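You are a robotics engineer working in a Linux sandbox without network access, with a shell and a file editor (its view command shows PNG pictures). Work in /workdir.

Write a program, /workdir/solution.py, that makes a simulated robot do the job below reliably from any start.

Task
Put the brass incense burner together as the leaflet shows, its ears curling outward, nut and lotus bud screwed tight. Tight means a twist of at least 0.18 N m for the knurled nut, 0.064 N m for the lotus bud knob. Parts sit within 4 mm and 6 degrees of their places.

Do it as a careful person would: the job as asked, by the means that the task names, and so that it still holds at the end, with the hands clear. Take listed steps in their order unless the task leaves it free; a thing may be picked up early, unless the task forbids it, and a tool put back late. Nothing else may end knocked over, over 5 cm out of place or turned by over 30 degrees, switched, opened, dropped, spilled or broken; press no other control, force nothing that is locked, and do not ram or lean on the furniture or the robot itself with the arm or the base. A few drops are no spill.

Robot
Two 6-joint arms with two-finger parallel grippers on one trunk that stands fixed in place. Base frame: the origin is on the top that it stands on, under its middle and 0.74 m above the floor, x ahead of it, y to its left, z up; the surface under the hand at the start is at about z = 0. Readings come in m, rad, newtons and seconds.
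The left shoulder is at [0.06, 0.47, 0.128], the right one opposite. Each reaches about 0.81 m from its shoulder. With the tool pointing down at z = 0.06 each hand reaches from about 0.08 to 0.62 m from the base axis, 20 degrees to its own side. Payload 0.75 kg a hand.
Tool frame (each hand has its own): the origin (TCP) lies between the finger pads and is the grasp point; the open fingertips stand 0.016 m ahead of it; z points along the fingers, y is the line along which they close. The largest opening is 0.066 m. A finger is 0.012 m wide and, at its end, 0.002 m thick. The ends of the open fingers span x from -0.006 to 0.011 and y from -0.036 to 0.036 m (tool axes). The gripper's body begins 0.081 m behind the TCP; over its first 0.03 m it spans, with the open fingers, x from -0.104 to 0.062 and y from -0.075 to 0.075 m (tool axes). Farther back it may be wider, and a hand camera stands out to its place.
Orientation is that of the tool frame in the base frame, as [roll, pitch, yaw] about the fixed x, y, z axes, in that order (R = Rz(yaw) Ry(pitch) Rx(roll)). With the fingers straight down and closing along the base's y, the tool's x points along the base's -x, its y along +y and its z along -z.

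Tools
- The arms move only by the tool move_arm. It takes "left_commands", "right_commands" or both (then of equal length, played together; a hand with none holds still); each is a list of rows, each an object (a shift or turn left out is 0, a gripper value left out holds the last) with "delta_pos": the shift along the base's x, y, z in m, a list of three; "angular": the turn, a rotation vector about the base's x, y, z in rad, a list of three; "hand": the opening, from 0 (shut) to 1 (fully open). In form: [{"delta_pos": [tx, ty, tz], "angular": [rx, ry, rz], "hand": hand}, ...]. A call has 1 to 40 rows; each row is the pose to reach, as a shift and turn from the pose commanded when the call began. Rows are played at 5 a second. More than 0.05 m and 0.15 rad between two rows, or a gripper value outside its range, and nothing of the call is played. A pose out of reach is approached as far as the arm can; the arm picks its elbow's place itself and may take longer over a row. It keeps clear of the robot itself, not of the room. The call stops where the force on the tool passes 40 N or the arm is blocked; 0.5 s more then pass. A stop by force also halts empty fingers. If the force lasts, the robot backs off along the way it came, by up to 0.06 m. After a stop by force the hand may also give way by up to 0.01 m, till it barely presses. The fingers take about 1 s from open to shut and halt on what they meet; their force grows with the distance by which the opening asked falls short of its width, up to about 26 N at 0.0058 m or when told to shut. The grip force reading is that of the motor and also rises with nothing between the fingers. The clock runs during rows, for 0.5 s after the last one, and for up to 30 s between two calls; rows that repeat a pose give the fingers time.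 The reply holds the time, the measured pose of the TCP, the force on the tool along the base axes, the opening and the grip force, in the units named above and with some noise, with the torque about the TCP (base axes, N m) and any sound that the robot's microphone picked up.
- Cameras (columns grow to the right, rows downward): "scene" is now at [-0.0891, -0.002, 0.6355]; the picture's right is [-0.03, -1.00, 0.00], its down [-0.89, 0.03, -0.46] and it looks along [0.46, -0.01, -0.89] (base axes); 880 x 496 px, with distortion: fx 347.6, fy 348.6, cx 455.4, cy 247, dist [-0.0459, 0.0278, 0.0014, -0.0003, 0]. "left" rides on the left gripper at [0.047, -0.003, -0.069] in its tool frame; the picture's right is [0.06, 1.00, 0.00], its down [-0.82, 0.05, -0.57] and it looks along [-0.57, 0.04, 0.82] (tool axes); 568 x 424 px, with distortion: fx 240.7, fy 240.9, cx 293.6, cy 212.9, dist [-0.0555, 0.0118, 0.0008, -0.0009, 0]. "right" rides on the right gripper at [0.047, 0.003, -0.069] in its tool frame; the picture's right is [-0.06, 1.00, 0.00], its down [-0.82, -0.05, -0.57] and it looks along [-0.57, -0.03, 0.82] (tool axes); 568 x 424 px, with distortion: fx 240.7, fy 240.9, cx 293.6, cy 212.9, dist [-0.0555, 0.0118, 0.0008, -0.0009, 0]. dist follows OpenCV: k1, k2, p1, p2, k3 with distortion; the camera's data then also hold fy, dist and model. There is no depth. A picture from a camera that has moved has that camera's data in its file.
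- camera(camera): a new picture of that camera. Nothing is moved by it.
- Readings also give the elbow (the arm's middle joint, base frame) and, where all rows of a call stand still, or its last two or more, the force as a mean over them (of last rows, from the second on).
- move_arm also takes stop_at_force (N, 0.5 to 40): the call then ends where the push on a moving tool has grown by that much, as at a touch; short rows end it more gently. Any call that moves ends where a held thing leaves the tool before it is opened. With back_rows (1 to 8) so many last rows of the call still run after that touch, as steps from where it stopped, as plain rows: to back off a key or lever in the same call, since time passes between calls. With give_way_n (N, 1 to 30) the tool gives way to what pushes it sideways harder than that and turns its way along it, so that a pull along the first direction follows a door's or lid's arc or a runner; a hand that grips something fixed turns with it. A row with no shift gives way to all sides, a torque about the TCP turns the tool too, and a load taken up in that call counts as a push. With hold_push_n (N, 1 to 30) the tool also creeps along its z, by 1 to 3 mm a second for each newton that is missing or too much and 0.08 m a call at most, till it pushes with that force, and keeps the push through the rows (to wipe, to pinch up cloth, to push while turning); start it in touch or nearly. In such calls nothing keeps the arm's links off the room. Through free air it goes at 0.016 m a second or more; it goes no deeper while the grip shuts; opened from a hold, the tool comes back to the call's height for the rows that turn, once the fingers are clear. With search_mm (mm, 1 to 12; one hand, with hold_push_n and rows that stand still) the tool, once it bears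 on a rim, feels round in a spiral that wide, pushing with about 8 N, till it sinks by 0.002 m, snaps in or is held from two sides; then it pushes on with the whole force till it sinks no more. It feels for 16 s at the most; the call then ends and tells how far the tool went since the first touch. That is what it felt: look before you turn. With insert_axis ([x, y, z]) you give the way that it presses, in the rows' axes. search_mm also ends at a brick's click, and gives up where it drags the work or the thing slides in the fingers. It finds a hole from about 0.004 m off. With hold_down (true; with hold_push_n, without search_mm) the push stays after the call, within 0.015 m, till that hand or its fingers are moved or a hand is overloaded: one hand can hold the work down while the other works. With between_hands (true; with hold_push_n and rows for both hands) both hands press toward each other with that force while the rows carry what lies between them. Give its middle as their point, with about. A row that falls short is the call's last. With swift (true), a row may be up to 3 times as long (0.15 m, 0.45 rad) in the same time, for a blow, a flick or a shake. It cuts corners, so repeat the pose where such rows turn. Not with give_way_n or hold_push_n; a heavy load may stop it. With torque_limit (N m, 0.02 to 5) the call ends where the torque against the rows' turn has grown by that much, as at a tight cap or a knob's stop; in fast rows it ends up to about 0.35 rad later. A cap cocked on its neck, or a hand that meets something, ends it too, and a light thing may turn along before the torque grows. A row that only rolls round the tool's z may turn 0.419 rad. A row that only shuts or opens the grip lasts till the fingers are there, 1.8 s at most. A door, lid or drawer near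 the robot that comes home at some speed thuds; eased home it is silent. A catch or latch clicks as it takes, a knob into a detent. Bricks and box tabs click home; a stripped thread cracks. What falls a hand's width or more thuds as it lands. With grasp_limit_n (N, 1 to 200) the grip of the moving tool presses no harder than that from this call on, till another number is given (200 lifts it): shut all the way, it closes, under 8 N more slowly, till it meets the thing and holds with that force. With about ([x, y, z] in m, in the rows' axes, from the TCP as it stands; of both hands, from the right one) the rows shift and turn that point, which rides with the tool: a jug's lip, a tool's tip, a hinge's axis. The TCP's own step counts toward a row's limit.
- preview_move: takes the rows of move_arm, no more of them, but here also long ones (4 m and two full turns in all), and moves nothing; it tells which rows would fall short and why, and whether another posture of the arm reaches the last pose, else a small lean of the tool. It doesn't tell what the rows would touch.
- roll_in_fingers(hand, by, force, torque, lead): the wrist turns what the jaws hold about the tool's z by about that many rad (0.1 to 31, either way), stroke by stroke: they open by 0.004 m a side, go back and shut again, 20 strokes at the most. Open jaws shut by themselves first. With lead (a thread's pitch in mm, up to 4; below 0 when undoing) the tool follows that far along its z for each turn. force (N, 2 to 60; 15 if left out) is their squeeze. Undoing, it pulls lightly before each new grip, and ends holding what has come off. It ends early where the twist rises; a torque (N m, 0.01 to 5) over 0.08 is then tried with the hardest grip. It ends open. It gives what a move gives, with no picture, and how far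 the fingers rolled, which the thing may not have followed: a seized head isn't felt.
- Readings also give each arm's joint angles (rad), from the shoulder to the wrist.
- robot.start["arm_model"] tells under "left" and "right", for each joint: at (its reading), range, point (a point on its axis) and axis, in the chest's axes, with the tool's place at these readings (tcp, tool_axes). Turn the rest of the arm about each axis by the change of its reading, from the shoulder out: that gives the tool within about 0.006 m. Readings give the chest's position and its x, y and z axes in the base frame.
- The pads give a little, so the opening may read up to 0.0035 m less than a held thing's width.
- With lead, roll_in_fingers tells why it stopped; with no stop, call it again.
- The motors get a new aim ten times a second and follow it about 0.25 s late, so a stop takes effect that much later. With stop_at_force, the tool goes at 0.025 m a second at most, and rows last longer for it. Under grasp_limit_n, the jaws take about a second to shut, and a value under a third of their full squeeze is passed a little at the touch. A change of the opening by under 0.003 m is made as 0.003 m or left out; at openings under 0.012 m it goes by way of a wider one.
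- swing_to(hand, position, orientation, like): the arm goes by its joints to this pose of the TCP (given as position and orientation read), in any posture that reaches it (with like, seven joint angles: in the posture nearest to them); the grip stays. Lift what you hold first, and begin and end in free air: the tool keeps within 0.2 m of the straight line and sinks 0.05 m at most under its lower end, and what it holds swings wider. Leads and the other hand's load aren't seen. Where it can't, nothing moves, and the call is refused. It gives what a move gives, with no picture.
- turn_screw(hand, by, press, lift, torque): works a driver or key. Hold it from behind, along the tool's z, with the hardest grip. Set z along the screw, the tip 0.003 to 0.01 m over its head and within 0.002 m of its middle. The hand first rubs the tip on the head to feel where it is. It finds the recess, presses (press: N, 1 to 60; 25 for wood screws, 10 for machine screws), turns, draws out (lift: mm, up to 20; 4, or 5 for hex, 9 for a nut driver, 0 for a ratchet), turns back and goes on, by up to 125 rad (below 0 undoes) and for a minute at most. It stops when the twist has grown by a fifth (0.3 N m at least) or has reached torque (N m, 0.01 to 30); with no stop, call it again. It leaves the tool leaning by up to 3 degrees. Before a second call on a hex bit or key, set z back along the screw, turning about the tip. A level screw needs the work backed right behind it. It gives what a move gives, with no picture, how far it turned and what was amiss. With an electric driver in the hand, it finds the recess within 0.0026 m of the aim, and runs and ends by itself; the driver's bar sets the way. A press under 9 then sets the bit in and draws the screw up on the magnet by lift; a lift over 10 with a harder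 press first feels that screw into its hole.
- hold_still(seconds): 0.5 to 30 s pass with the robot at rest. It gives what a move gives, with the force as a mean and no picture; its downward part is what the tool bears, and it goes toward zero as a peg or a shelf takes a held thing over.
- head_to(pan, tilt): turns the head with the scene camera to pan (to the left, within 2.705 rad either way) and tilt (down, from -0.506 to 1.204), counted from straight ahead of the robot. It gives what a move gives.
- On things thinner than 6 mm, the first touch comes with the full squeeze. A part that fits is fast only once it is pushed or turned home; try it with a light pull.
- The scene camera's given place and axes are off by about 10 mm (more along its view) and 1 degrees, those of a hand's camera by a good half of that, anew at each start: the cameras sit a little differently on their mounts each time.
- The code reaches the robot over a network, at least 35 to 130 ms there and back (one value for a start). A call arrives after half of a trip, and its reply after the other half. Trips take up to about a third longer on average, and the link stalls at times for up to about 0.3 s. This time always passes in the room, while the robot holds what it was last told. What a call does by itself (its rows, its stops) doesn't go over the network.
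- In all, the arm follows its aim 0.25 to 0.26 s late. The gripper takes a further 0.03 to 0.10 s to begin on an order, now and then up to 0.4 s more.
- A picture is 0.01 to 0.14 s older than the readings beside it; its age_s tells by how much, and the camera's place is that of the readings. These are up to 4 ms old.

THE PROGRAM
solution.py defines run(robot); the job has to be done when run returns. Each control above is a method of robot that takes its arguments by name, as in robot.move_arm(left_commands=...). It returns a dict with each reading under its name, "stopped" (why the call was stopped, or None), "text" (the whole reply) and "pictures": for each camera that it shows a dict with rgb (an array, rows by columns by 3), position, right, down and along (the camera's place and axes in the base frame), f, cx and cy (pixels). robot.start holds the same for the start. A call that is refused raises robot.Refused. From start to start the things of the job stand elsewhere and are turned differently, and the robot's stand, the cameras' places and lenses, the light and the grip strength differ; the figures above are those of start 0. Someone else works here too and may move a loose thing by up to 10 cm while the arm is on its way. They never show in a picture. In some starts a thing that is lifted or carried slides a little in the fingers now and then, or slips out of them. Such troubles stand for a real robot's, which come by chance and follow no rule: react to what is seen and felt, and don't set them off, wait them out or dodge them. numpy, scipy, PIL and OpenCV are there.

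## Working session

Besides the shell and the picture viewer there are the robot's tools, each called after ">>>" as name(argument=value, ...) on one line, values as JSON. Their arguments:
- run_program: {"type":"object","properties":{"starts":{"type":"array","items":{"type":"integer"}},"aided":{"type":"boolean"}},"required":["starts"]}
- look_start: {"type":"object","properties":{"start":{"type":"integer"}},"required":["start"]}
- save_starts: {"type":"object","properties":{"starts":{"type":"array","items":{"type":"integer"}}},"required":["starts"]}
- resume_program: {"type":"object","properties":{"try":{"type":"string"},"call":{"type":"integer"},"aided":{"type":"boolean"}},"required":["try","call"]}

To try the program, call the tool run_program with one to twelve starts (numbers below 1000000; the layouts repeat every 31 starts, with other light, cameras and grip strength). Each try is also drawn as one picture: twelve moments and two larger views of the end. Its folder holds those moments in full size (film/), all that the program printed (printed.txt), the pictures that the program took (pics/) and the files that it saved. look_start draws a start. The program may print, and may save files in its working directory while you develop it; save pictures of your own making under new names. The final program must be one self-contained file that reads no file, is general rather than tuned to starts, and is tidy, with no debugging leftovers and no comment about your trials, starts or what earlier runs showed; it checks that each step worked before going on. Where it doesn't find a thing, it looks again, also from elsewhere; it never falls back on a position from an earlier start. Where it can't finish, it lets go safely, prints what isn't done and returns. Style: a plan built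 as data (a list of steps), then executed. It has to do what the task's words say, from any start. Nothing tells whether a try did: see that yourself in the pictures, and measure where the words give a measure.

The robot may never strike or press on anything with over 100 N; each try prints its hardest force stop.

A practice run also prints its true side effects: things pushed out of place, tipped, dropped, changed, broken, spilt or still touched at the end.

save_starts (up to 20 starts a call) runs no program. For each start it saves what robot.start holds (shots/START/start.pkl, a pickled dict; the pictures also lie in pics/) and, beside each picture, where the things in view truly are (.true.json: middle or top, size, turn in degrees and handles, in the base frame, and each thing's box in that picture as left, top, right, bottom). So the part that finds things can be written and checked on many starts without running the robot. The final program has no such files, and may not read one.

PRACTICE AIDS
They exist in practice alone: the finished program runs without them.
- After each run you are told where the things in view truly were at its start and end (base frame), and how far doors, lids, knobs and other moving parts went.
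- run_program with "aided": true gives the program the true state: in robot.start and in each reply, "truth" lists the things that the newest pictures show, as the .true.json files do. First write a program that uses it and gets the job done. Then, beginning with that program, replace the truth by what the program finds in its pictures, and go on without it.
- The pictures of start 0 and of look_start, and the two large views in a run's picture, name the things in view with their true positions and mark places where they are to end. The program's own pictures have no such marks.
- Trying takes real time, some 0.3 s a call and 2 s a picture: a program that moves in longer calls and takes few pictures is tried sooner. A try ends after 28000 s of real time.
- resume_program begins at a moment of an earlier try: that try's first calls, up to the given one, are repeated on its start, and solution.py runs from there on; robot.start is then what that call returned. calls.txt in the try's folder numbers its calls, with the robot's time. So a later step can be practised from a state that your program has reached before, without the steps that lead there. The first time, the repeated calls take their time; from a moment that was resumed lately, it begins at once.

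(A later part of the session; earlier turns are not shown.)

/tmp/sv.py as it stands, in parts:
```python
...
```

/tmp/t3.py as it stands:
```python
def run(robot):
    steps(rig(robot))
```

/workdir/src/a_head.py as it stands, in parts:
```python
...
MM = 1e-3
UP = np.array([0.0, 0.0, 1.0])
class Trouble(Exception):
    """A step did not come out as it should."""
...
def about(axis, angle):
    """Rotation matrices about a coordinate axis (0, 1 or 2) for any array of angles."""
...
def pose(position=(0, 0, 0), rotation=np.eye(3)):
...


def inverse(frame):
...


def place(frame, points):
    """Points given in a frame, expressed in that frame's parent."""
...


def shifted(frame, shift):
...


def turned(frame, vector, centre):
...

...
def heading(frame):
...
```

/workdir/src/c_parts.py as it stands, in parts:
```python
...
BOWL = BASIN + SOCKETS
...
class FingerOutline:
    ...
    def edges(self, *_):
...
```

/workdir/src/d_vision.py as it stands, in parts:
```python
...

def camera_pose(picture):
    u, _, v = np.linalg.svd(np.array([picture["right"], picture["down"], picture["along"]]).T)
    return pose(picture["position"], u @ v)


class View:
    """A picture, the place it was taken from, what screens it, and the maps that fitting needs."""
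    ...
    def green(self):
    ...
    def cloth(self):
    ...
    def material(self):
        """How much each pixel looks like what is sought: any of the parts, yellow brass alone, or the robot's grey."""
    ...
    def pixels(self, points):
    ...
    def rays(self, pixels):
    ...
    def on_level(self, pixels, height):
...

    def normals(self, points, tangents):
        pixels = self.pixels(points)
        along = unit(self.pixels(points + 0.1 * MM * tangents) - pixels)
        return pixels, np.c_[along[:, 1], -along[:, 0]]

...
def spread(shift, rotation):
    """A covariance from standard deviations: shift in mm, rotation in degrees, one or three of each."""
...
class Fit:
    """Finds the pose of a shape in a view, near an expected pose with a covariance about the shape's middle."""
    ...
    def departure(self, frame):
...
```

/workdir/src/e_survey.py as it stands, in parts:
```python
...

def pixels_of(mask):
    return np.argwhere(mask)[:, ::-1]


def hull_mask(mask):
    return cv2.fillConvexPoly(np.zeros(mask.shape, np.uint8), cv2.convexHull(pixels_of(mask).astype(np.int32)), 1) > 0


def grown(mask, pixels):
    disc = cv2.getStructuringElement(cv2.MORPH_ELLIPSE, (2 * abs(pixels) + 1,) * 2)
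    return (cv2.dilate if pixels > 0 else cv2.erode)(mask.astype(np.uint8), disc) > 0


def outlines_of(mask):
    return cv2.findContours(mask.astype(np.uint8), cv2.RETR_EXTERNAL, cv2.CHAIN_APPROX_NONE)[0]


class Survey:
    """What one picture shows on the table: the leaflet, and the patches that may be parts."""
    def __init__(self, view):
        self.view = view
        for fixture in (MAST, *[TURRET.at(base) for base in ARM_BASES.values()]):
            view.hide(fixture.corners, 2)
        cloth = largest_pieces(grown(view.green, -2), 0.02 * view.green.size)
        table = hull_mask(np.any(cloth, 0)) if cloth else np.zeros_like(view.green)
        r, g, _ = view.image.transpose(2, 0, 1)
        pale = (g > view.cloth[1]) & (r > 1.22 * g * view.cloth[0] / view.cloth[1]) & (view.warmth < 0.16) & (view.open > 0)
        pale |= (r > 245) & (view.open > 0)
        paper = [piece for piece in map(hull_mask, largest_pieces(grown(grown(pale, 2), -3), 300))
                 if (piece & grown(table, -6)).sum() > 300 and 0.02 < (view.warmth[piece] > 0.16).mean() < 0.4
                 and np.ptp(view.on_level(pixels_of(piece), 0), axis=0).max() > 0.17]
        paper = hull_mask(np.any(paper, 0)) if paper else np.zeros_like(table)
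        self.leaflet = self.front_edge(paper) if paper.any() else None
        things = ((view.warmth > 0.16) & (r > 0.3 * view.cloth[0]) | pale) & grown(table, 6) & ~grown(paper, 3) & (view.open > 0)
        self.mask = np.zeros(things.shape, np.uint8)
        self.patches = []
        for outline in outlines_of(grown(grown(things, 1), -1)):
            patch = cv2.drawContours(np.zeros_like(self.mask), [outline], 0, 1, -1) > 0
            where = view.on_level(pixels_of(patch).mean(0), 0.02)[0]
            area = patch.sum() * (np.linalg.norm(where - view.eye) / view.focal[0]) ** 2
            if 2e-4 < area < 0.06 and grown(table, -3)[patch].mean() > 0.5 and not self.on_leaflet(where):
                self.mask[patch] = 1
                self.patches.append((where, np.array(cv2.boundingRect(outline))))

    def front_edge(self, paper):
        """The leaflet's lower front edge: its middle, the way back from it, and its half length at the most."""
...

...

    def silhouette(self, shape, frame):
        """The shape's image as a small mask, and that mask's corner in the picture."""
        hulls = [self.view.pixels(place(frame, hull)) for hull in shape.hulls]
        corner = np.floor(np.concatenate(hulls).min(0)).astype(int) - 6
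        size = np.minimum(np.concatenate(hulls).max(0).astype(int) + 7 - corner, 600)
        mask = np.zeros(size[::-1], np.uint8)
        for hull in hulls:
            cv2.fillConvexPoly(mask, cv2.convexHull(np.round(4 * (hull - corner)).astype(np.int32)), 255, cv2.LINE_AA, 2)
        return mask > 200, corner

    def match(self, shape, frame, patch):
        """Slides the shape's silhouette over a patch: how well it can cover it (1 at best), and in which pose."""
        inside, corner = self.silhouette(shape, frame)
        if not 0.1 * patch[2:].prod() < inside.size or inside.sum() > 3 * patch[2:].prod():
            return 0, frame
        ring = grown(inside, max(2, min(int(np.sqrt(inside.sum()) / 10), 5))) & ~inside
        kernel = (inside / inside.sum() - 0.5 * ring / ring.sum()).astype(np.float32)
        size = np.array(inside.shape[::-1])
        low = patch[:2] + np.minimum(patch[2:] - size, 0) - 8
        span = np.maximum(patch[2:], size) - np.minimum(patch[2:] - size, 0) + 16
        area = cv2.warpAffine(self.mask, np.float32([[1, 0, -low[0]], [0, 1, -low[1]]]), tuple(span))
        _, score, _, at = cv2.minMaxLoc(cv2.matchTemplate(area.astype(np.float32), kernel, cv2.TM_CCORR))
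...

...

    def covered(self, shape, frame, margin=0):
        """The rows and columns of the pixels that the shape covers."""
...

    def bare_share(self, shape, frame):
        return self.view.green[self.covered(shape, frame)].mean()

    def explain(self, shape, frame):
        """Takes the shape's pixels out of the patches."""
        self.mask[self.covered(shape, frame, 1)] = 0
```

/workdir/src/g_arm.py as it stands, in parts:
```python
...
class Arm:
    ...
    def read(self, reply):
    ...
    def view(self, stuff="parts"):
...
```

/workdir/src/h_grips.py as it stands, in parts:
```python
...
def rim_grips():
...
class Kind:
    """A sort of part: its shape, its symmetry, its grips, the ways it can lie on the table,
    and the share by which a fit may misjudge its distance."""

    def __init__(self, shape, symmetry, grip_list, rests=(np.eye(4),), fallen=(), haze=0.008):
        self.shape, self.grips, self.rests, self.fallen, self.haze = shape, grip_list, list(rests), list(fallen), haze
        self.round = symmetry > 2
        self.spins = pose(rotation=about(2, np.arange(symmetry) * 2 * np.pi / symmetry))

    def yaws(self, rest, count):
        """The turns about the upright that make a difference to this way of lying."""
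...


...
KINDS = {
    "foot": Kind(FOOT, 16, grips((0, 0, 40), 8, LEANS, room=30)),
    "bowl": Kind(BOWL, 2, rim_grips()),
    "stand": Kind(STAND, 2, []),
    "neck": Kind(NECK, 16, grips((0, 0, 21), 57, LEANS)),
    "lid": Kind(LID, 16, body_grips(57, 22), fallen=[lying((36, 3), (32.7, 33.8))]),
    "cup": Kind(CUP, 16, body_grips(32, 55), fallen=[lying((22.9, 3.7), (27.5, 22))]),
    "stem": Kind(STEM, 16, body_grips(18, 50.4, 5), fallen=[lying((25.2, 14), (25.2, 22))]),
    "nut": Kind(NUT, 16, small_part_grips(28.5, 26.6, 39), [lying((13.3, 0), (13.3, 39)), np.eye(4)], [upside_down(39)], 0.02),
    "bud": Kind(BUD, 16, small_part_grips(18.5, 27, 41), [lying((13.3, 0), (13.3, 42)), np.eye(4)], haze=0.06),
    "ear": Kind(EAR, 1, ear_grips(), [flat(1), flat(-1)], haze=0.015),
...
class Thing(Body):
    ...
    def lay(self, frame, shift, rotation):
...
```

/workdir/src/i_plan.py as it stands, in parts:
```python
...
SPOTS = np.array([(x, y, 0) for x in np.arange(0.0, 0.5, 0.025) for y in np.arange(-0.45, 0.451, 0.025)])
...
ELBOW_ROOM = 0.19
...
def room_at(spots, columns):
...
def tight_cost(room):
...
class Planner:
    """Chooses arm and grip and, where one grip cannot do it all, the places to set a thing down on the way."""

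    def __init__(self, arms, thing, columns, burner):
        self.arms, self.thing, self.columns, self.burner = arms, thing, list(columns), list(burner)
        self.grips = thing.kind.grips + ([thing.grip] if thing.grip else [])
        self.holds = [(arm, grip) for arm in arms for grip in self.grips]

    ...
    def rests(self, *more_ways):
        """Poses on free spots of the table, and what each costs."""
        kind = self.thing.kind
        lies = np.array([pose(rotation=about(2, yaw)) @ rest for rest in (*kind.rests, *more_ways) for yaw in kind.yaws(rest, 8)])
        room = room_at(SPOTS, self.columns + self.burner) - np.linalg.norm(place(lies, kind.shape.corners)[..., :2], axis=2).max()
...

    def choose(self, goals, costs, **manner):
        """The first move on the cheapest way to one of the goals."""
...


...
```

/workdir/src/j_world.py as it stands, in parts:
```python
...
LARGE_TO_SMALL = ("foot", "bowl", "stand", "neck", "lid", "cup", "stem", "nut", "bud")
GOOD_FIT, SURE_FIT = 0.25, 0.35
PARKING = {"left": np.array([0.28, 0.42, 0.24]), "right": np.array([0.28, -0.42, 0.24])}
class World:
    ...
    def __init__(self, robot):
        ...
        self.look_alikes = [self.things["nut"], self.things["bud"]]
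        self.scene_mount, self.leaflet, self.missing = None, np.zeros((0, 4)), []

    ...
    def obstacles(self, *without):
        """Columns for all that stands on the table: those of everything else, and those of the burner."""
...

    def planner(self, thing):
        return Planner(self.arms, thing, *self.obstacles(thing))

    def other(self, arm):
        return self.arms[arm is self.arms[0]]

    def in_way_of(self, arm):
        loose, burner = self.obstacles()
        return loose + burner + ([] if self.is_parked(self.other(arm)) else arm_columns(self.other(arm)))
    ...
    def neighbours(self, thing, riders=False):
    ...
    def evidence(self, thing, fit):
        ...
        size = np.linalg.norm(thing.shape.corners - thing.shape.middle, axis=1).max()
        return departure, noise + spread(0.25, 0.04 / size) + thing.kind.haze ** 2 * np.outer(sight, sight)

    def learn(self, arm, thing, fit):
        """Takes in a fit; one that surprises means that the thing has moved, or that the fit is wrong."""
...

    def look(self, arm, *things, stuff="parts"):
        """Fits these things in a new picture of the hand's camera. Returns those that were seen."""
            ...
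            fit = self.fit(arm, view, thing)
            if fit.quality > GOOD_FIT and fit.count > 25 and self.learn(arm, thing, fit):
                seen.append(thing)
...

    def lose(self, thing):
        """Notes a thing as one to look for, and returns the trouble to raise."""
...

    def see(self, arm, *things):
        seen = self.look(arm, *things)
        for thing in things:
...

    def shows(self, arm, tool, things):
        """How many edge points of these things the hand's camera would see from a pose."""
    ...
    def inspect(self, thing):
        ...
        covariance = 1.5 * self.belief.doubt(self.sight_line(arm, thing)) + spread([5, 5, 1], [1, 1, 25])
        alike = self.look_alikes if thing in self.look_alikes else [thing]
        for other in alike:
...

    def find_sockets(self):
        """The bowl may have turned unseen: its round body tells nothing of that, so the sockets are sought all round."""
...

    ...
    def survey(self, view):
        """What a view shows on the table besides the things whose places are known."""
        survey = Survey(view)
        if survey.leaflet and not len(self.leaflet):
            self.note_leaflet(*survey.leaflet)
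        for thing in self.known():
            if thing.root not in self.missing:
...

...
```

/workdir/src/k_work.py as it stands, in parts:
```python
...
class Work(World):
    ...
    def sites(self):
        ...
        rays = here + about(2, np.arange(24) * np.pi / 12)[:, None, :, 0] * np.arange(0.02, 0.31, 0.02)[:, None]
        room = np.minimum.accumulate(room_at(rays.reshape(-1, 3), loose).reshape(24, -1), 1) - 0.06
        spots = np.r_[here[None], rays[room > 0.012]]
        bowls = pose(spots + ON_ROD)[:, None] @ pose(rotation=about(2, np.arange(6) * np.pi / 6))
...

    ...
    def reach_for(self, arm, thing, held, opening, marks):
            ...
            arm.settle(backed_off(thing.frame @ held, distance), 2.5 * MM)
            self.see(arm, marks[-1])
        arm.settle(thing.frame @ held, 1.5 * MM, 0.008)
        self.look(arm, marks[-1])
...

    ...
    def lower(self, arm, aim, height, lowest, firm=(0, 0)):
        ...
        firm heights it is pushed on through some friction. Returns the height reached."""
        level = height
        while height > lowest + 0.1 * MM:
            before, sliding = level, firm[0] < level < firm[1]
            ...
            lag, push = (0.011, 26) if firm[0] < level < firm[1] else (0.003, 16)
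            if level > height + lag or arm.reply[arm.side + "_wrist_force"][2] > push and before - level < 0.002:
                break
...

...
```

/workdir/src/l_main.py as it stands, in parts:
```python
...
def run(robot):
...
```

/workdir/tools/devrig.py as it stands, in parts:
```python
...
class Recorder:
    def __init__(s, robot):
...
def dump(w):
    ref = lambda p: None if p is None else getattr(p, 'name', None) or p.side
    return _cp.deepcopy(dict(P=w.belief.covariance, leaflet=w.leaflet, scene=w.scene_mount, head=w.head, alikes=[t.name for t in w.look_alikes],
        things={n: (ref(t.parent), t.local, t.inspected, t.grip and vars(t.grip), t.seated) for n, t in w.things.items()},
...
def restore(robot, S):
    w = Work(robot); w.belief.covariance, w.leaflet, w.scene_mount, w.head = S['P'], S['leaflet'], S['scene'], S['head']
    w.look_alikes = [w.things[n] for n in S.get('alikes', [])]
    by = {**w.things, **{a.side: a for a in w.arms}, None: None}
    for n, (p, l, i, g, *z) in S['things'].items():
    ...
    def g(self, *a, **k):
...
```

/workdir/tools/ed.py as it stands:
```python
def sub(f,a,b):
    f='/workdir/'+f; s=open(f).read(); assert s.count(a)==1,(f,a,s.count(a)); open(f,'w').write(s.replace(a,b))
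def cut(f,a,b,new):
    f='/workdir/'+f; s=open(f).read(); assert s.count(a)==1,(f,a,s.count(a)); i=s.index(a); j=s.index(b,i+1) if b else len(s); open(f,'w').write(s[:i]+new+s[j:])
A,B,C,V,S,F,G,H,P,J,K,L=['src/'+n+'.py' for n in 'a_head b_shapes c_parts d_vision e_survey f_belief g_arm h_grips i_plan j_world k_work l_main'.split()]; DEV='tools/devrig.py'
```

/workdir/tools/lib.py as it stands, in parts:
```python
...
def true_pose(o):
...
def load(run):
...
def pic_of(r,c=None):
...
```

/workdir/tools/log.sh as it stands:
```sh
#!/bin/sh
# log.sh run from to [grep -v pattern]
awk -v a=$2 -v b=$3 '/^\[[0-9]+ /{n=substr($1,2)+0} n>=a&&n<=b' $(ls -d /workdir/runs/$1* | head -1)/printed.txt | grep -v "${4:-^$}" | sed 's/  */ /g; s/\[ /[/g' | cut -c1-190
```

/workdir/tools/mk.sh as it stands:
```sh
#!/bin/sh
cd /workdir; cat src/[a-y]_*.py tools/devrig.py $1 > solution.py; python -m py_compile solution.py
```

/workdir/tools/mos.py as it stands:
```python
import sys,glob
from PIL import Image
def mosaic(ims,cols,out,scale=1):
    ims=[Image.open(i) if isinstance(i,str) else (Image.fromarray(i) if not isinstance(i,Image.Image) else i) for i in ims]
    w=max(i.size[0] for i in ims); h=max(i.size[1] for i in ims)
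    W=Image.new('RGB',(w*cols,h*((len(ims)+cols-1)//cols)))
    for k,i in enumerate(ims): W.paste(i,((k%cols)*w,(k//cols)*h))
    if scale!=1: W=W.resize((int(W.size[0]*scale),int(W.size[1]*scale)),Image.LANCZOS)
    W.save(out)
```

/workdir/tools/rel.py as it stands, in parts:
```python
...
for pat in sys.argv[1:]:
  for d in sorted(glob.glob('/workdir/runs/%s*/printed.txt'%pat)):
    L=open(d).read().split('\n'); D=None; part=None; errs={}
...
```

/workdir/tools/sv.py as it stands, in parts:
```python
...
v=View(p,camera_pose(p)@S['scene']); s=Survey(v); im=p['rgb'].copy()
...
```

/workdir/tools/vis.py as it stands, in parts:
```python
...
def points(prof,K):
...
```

View /tmp/o.png

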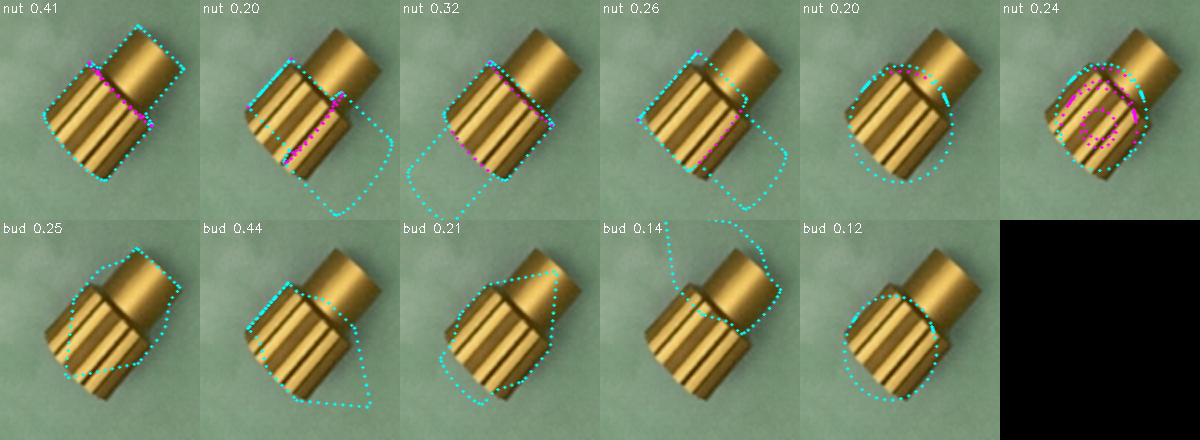

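```bash
cd /workdir/tools; python - <<'EOF'
from ed import *
cut(S,'    def silhouette(self, shape, frame):','    def match(self','')
sub(S,'''        inside, corner = self.silhouette(shape, frame)
        if not 0.1''','''        inside, corner = self.view.silhouette(shape, frame)
        if not 0.1''')
cut(S,'    def covered(self, shape, frame, margin=0):','    def bare_share','')
sub(S,"self.view.green[self.covered(shape, frame)]","self.view.green[self.view.covered(shape, frame)]")
sub(S,"self.mask[self.covered(shape, frame, 1)]","self.mask[self.view.covered(shape, frame, 1)]")
cut(S,'def pixels_of(mask):','def hull_mask','')
cut(S,'def grown(mask, pixels):','def outlines_of','')
sub(V,'def camera_pose(picture):','''def pixels_of(mask):
    return np.argwhere(mask)[:, ::-1]


def grown(mask, pixels):
    disc = cv2.getStructuringElement(cv2.MORPH_ELLIPSE, (2 * abs(pixels) + 1,) * 2)
    return (cv2.dilate if pixels > 0 else cv2.erode)(mask.astype(np.uint8), disc) > 0


def camera_pose(picture):''')
sub(V,'    def normals(self, points, tangents):','''    def silhouette(self, shape, frame):
        """The shape's image as a small mask, and that mask's corner in the picture."""
        hulls = [self.pixels(place(frame, hull)) for hull in shape.hulls]
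        corner = np.floor(np.concatenate(hulls).min(0)).astype(int) - 6
        size = np.minimum(np.concatenate(hulls).max(0).astype(int) + 7 - corner, 600)
        mask = np.zeros(size[::-1], np.uint8)
        for hull in hulls:
            cv2.fillConvexPoly(mask, cv2.convexHull(np.round(4 * (hull - corner)).astype(np.int32)), 255, cv2.LINE_AA, 2)
        return mask > 200, corner

    def covered(self, shape, frame, margin=0):
        """The rows and columns of the pixels that the shape covers."""
        inside, corner = self.silhouette(shape, frame)
        return tuple(np.clip(pixels_of(grown(inside, margin)) + corner, 0, self.size - 1).T[::-1])

    def contrast(self, shape, frame):
        """How much more of what is sought lies within the shape's outline than just outside it."""
        inside, wider = (self.material[self.covered(shape, frame, margin)] for margin in (0, 6))
        return inside.mean() - (wider.sum() - inside.sum()) / (len(wider) - len(inside))

    def normals(self, points, tangents):''')
sub(V,'''        return self


    def evidence''','''        return self

    def evidence''')
# table edge
cut(S,"        things = ((view.warmth > 0.16)","        self.mask = np.zeros(things.shape","""        things = ((view.warmth > 0.16) & (r > 0.3 * view.cloth[0]) | pale) & ~grown(paper, 3) & (view.open > 0)
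        beyond = grown(table, 6) & ~table & (view.open > 0)
        things &= grown(table, -2 if things[beyond].sum() > 0.15 * beyond.sum() else 6)
        self.table = table
""")
cut(J,"        alike = self.look_alikes if thing in","    def find_sockets",'''        alike = [other for other in self.look_alikes if other.parent is None] if thing in self.look_alikes else [thing]
        for other in alike:
            for rest in other.kind.rests + other.kind.fallen:
                for yaw in other.kind.yaws(rest, 4):
                    frame = pose(rotation=about(2, yaw + heading(thing.frame @ inverse(rest)))) @ rest
                    frame = shifted(frame, (middle - place(frame, other.shape.middle)) * [1, 1, 0])
                    fit = Fit(view, other.shape, frame, covariance, self.neighbours(thing)).run(4, np.radians([-30, 0, 30]))
                    fits.append((fit.merit + 1.5 * view.contrast(other.shape, fit.frame) + 0.05 * (other is thing), fit, other))
        _, fit, other = max(fits, key=lambda found: found[0])
        if fit.quality < FAINT_FIT:
            raise self.lose(thing)
        if other is not thing:
            thing.lay(other.frame, 5, 30)
        fit.expected = turned(fit.expected, fit.departure(fit.frame)[5] * UP, place(fit.expected, other.shape.middle))
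        other.lay(fit.expected, 5, 10)
        other.inspected = True
        self.learn(arm, other, fit)
        if other is not thing:
            raise Trouble(f"the {other.name} was taken for the {thing.name}")

''')
sub(J,"GOOD_FIT, SURE_FIT = 0.25, 0.35","FAINT_FIT, GOOD_FIT, SURE_FIT = 0.15, 0.25, 0.35")
sub(J,'''    def look(self, arm, *things, stuff="parts"):''','''    def look(self, arm, *things, stuff="parts", least=GOOD_FIT):''')
sub(J,"if fit.quality > GOOD_FIT and fit.count > 25","if fit.quality > least and fit.count > 25")
sub(J,'''    def see(self, arm, *things):
        seen = self.look(arm, *things)''','''    def see(self, arm, *things, least=GOOD_FIT):
        seen = self.look(arm, *things, least=least)''')
sub(K,"            self.see(arm, marks[-1])\n","            self.see(arm, marks[-1], least=FAINT_FIT)\n")
# swell
sub(J,"        return departure, noise + spread(0.25","        return departure + thing.kind.swell * sight, noise + spread(0.25")
sub(H,'''    and the share by which a fit may misjudge its distance."""''','''    the share by which a fit may misjudge its distance, and the share by which it looks larger than its shape."""''')
sub(H,'''fallen=(), haze=0.008):
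        self.shape, self.grips, self.rests, self.fallen, self.haze = shape, grip_list, list(rests), list(fallen), haze
        self.round = symmetry > 2''','''fallen=(), haze=0.008, swell=0.0):
        self.shape, self.grips, self.rests, self.fallen = shape, grip_list, list(rests), list(fallen)
        self.haze, self.swell, self.round = haze, swell, symmetry > 2''')
sub(H,"Kind(BOWL, 2, rim_grips())","Kind(BOWL, 2, rim_grips(), swell=0.005)")
sub(H,"(32.7, 33.8))])","(32.7, 33.8))], swell=0.022)")
sub(H,"(27.5, 22))])","(27.5, 22))], swell=0.02)")
sub(H,"(25.2, 22))])","(25.2, 22))], swell=0.023)")
sub(H,"haze=0.06)","haze=0.06, swell=0.01)")
sub(K,'''        level = height
        while height > lowest + 0.1 * MM:''','''        level = top = height
        while height > lowest + 0.1 * MM:''')
sub(K,'''            if level > height + lag or arm''','''            if min(level, top - MM) > height + lag or arm''')
EOF
cat > insp2.py <<'EOF'
from lib import *
import re
for d in sorted(glob.glob('/workdir/runs/02[145]*/printed.txt')):
    cs=[(int(a),b) for a,b in re.findall(r'\[(\d+) \d+s\] inspected (\w+)',open(d).read())]
    if not cs: continue
    D=pickle.load(open(d.replace('printed.txt','log.pkl'),'rb')); out=[]
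    for c,n in cs:
        r=D['log'][c][2]; p=pic_of(r); v=View(p)
        T=[o for o in r.get('truth',[]) if o['name'].split()[-1] in('nut','knob')]
        if not T: continue
        o=min(T,key=lambda o:np.linalg.norm(v.pixels(np.array(o['centre']))-[285,110])); tf=true_pose(o); tn=o['name'].split()[-1].replace('knob','bud'); mid=np.array(o['centre']); res=[]
        for name in('nut','bud'):
            k=KINDS[name]
            for i,rest in enumerate(k.rests+k.fallen):
                for yaw in k.yaws(rest,4):
                    frame=pose(rotation=about(2,yaw+.2+np.radians(o['yaw'])))@rest; frame=shifted(frame,(mid-place(frame,k.shape.middle))*[1,1,0])
                    f=Fit(v,k.shape,frame,spread([10,10,4],[2,2,25])).run(4,np.radians([-30,0,30]))
                    res.append((name==tn and f.frame[:3,2]@tf[:3,2]>.95,f.merit,v.contrast(k.shape,f.frame)))
        res=np.array(res,float); g=res[:,0]>0
        out.append('%s %.2f/%.2f'%(tn,*[(s[g].max() if g.any() else -9)-s[~g].max() for s in(res[:,1],res[:,1]+1.5*res[:,2])]))
    print(d.split('/')[-2],*out,flush=True)
EOF
OMP_NUM_THREADS=1 python insp2.py; python sv.py 025_start54 184 | head -1
```

```text
021_start1 nut 0.13/0.68 bud 0.21/0.55
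021_start2 bud 0.14/0.28 nut 0.07/0.59
021_start5 nut 0.24/0.68
021_start6 nut 0.11/0.66 bud 0.16/0.76
021_start7 nut 0.12/0.63 bud 0.09/0.22
024_start1 nut 0.15/0.68 bud 0.23/0.35
024_start11 nut 0.23/0.87
024_start14 bud 0.16/0.23 nut 0.26/0.86 nut -0.25/-0.88
024_start2 bud 0.22/0.34 nut 0.16/0.69
024_start30 nut 0.08/0.66 bud 0.15/0.32
024_start5 nut 0.25/0.69 bud 0.21/0.44
025_start33 bud 0.18/0.28 nut 0.16/0.58
025_start39 nut -0.07/0.43 bud 0.37/0.66
025_start42 nut 0.18/0.61 bud 0.11/0.36
025_start45 bud 0.29/0.43 nut 0.04/0.68
025_start46 nut 0.21/0.81 nut -0.32/-1.03 nut -0.17/-1.06 bud 0.19/0.31
025_start49 bud 0.16/0.30 nut -0.01/0.45
025_start53 bud 0.36/0.50 nut 0.19/0.64
025_start54 bud 0.24/0.39 bud -9.51/-10.81 nut 0.13/0.59Traceback (most recent call last):
  File "/workdir/tools/sv.py", line 3, in <module>
    D=load(sys.argv[1]); c=int(sys.argv[2]); p=pic_of(D['log'][c][2]);
                                               ~~~~~~^^^^^^^^^^^^^^^^
  File "/workdir/tools/lib.py", line 34, in pic_of
    p=r['pictures'][c or list(r['pictures'])[0]]
                         ~~~~~~~~~~~~~~~~~~~^^^
IndexError: list index out of range
```

```bash
cd /workdir/tools; python - <<'EOF'
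from lib import *
ims=[]
for s in range(31):
    st=pickle.load(open(f'/workdir/shots/{s}/start.pkl','rb')); v=View(st['pictures']['scene']); sv=Survey(v)
    o=outlines_of(sv.table)[0][:,0]; g=v.on_level(o,0)
    m=abs(g[:,1])<.3
    print(s,'%.2f %.2f %.2f'%(g[m&(g[:,0]>.3),0].min(),g[:,1].min(),g[:,1].max()),end=' | ')
    if s in(23,8):
        im=v.rgb.copy(); cv2.drawContours(im,[o[:,None]],0,(255,0,255),1)
        for u in v.pixels(SPOTS): cv2.circle(im,tuple(u.astype(int).tolist()),1,(0,0,255),-1)
        ims.append(im)
cv2.imwrite('/tmp/o.png',cv2.resize(np.hstack(ims),None,fx=.8,fy=.8)[...,::-1])
EOF
```

```text
0 0.77 -0.71 0.59 | 1 0.58 -0.59 0.73 | 2 0.50 -0.60 0.71 | 3 0.78 -0.72 0.63 | 4 0.69 -0.64 0.64 | 5 0.77 -0.71 0.64 | 6 0.78 -0.76 0.58 | 7 0.79 -0.81 0.61 | 8 0.60 -0.72 0.59 | 9 0.51 -0.61 0.70 | 10 0.71 -0.69 0.66 | 11 0.80 -0.71 0.64 | 12 0.48 -0.63 0.69 | 13 0.77 -0.65 0.65 | 14 0.54 -0.66 0.67 | 15 0.80 -0.66 0.69 | 16 0.53 -0.66 0.79 | 17 0.76 -0.63 0.67 | 18 0.71 -0.59 0.76 | 19 0.75 -0.64 0.74 | 20 0.74 -0.68 0.69 | 21 0.51 -0.56 0.74 | 22 0.81 -0.72 0.63 | 23 0.50 -0.58 0.70 | 24 0.80 -0.66 0.69 | 25 0.78 -0.71 0.62 | 26 0.60 -0.62 0.72 | 27 0.79 -0.73 0.60 | 28 0.76 -0.72 0.59 | 29 0.77 -0.66 0.70 | 30 0.62 -0.61 0.78 | 
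```

View /tmp/o.png

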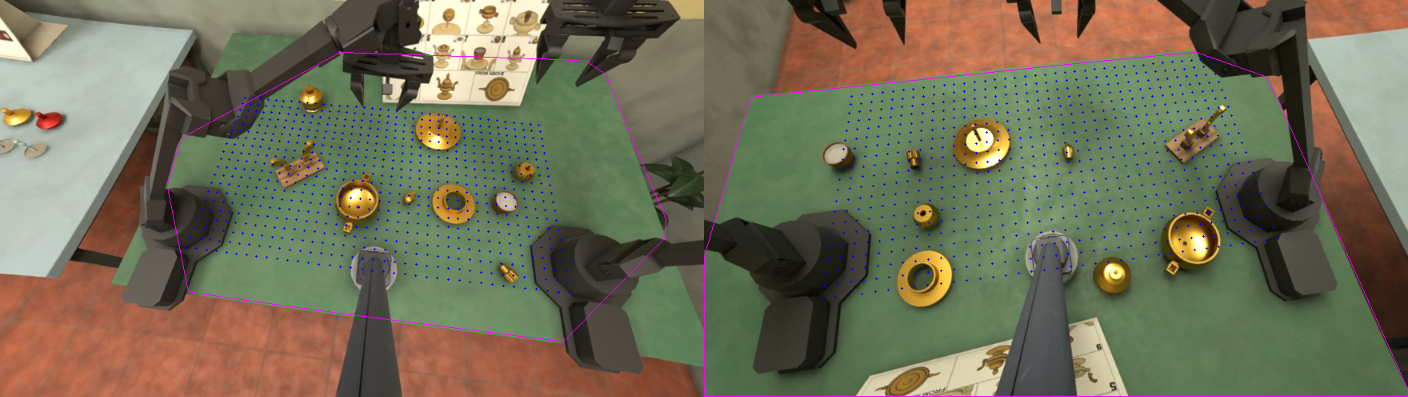

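```bash
cd /workdir/tools; python - <<'EOF'
from ed import *
sub(S,'''    def front_edge(self, paper):''','''    def table_edges(self):
        """The lines round the table, as far as it shows."""
        return ConvexHull(self.view.on_level(outlines_of(self.table)[0][::8, 0], 0)[:, :2]).equations

    def front_edge(self, paper):''')
sub(P,'''    def __init__(self, arms, thing, columns, burner):
        self.arms, self.thing, self.columns, self.burner = arms, thing, list(columns), list(burner)
''','''    def __init__(self, arms, thing, columns, burner, spots=SPOTS):
        self.arms, self.thing, self.columns, self.burner, self.spots = arms, thing, list(columns), list(burner), spots
''')
cut(P,'        kind = self.thing.kind\n        lies','    def choose','''        kind, spots = self.thing.kind, self.spots
        lies = np.array([pose(rotation=about(2, yaw)) @ rest for rest in (*kind.rests, *more_ways) for yaw in kind.yaws(rest, 8)])
        room = room_at(spots, self.columns + self.burner) - np.linalg.norm(place(lies, kind.shape.corners)[..., :2], axis=2).max()
        cost = tight_cost(room - 6 * MM) + abs(spots[:, 1]) + 10 * np.maximum(0.08 - room, 0)
        if self.burner:
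            cost += 60 * np.maximum(ELBOW_ROOM - np.linalg.norm(spots[:, :2] - self.burner[0][:2], axis=1), 0)
        best = np.argsort(cost + 4 * abs(spots[:, 1]))[:min(np.isfinite(cost).sum(), 1500 // len(lies))]
        return (pose(spots[best])[:, None] @ lies).reshape(-1, 4, 4), np.repeat(cost[best], len(lies))

''')
sub(J,'''    def planner(self, thing):
        return Planner(self.arms, thing, *self.obstacles(thing))''','''    def inset(self, points):
        """How far points lie inside the table's edges."""
        return -(points[..., :2] @ self.table[:, :2].T + self.table[:, 2]).max(-1)

    def planner(self, thing):
        return Planner(self.arms, thing, *self.obstacles(thing), SPOTS[self.inset(SPOTS) > 0.08])''')
sub(J,"self.scene_mount, self.leaflet, self.missing = None, np.zeros((0, 4)), []","self.scene_mount, self.table, self.leaflet, self.missing = None, None, np.zeros((0, 4)), []")
sub(J,'''        survey = Survey(view)
        if survey.leaflet and''','''        survey = Survey(view)
        if self.table is None:
            self.table = survey.table_edges()
        if survey.leaflet and''')
sub(K,'''        room = np.minimum.accumulate(room_at(rays.reshape(-1, 3), loose).reshape(24, -1), 1) - 0.06
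''','''        room = np.minimum(np.minimum.accumulate(room_at(rays.reshape(-1, 3), loose).reshape(24, -1), 1), self.inset(rays)) - 0.06
''')
sub(DEV,"leaflet=w.leaflet,","leaflet=w.leaflet, table=w.table,")
sub(DEV,"    w.look_alikes = [w.things[n] for n in S.get('alikes', [])]\n","    w.table = S.get('table', np.array([[1., 0, -.5]]))\n")
EOF
cd ..; sh tools/log.sh 025_start42 108 121 "fit "| cut -c1-150;  sh tools/log.sh 025_start46 86 104 "fit "| cut -c1-150; sh tools/log.sh 025_start46 140 158 "fit "| cut -c1-150; sh tools/log.sh 025_start53 22 40 "fit "| cut -c1-150; grep -h SOCKETS runs/025*/printed.txt | cut -d' ' -f4- | paste - - | tr '\n' ';'
```

```text
[112 166s] foot err [1.5 -2.1 -0. ] tilt 0 | stem err [1.3 -1.7 -0.2] tilt 0 | bowl err [0.7 -2.1 0. ] tilt 0
[112 166s] == mark screw nut
[116 176s] inspected nut err [-0.5 -0.2 0.3] tilt 90 yaw 75 75.0
[116 176s] TAKE nut right pitch -39 cost 9.2 relay
[118 188s] nut err [-0.7 -0.2 0.3] tilt 90
[120 190s] TROUBLE the right arm was stopped: out of reach ['take', 'close_on', 'reach_for', 'settle', 'line', 'follow']
[120 190s] BACK OUT
[89 159s] nut err [3.2 -0.2 0.3] tilt 90
[90 159s] TAKE nut right pitch -39 cost 2.8 final
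[92 168s] nut err [3.2 -0.3 0.3] tilt 90
[94 170s] nut err [3.2 -0.3 0.3] tilt 90
[96 171s] nut err [3.1 -0.3 0.3] tilt 90
[98 173s] nut err [3. -0.4 0.3] tilt 90
[99 175s] gripped width 24.8 off [0.7 0. -1.3]
[100 177s] !! move_arm stopped in row 6 (right hand): the held thing left the tool; the commanded pose is now the measured one []
[101 178s] TROUBLE the right arm was stopped: stopped in row 6 (right hand): the held thing left the tool; the commanded pose is now the measured one 
[101 178s] BACK OUT
[140 230s] foot err [-2.5 2.2 -0. ] tilt 0 | stem err [-2. 2.3 0. ] tilt 0 | bowl err [-2.3 3.3 0. ] tilt 0
[140 230s] == mark screw nut
[143 233s] inspected nut err [-2.2 -2. 0.3] tilt 90 yaw -93 -2.0
[143 233s] TAKE nut left pitch -39 cost 6.4 relay
[145 246s] nut err [-2.5 -1. 0.3] tilt 90
[147 248s] nut err [-2.5 -0.6 0.3] tilt 90
[149 249s] nut err [-2.5 -0.2 0.3] tilt 90
[151 251s] nut err [-2.5 0.1 0.3] tilt 90
[152 253s] gripped width 24.8 off [-0.3 -0.3 -0.6]
[154 255s] nut err [-2.4 1.3 1.8] tilt 89
[154 255s] SET DOWN nut [0. 175. 0.]
[155 268s] !! move_arm None ['heard: thud']
[156 269s] !! move_arm stopped in row 1 (left hand): the held thing left the tool; the commanded pose is now the measured one []
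[157 270s] TROUBLE the left arm was stopped: stopped in row 1 (left hand): the held thing left the tool; the commanded pose is now the measured one ['
[157 270s] BACK OUT
[158 271s] LOSE nut back_out
[158 271s] TROUBLE the nut is not where it was ['steps', 'perform', 'back_out', 'lose']
[25 43s] found True foot err [1.1 0.4 0. ] tilt 0
[25 43s] SLIDE right [307.1 -51.6] [208.1 47.4] pitch 0 cost 0.0
[27 52s] foot err [1.5 -2.3 -0. ] tilt 0
[29 54s] foot err [1.4 -2.5 -0. ] tilt 0
[31 55s] foot err [1.4 -2.6 -0. ] tilt 0
[33 57s] foot err [1.5 -2.6 -0. ] tilt 0
[34 64s] JUMP foot [0.306, -0.052, 0.04] [0.212, 0.028, 0.04] tilt 0
[35 64s] !! move_arm stopped in row 19 (right hand): the held thing left the tool; the commanded pose is now the measured one []
[36 65s] TROUBLE the right arm was stopped: stopped in row 19 (right hand): the held thing left the tool; the commanded pose is now the measured one [
[36 65s] BACK OUT
from 50.2	to 49.8 50.0;from 49.2	to 49.4 50.0;from 93.2	to 92.5 92.0;from 92.4	to 92.4 92.0;from 107.5	to 107.6 -73.0;from 107.8	to 107.9 -73.0;from 51.4	to 51.6 -128.0;from 51.9	to 52.2 -128.0;from 38.2	to 38.1 -142.0;from 37.7	to 38.0 -142.0;from 41.3	to 41.0 -139.0;from 40.5	to 40.6 -139.0;
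```

```bash
cd /workdir; sh tools/mk.sh /tmp/t3.py; cd tools; OMP_NUM_THREADS=1 timeout 570 python plansim.py '[23,12,2,9]' 2>&1 | cut -c1-220
```

```text
23 slide l+0(0.5) [-0.1 -0.1] stem:l+0(0) bud:*,r+50(4) bowl:r+0(6) nut:l-39(6),r+0 ear:r+15(3),W97/250 ear:r+0(6),W98/220 neck:l+0(0) cup:l+0(0) lid:r-15(1) bud:l+0(0) 24s
12 stem:l+0(0) bud:*,l+50(3) bowl:r+0(7) nut:l+0(12),l-39,l+0 ear:r+30(4),W73/220 ear:r+0(9),W92/220 neck:l+0(0) cup:l+0(0) lid:r+30(1) bud:l+0(0) 25s
2 slide l+0(0.0) [-0.03 -0.05] stem:l+0(0) bud:*,r-39(3) bowl:r+0(6) nut:l-39(9),l+0 ear:r+30(4),W76/220 ear:r+0(8),W89/220 neck:l-15(0) cup:l+0(0) lid:r-30(1) bud:l+0(0) 22s
9 stem:l+0(0) bowl:r+0(7) nut:l+50(9),l+0 ear:r+30(5),W78/220 ear:r+0(8),W87/250 neck:l+0(0) cup:l+0(0) lid:r+30(1) bud:l+0(12),l+50,l+0 23s
```

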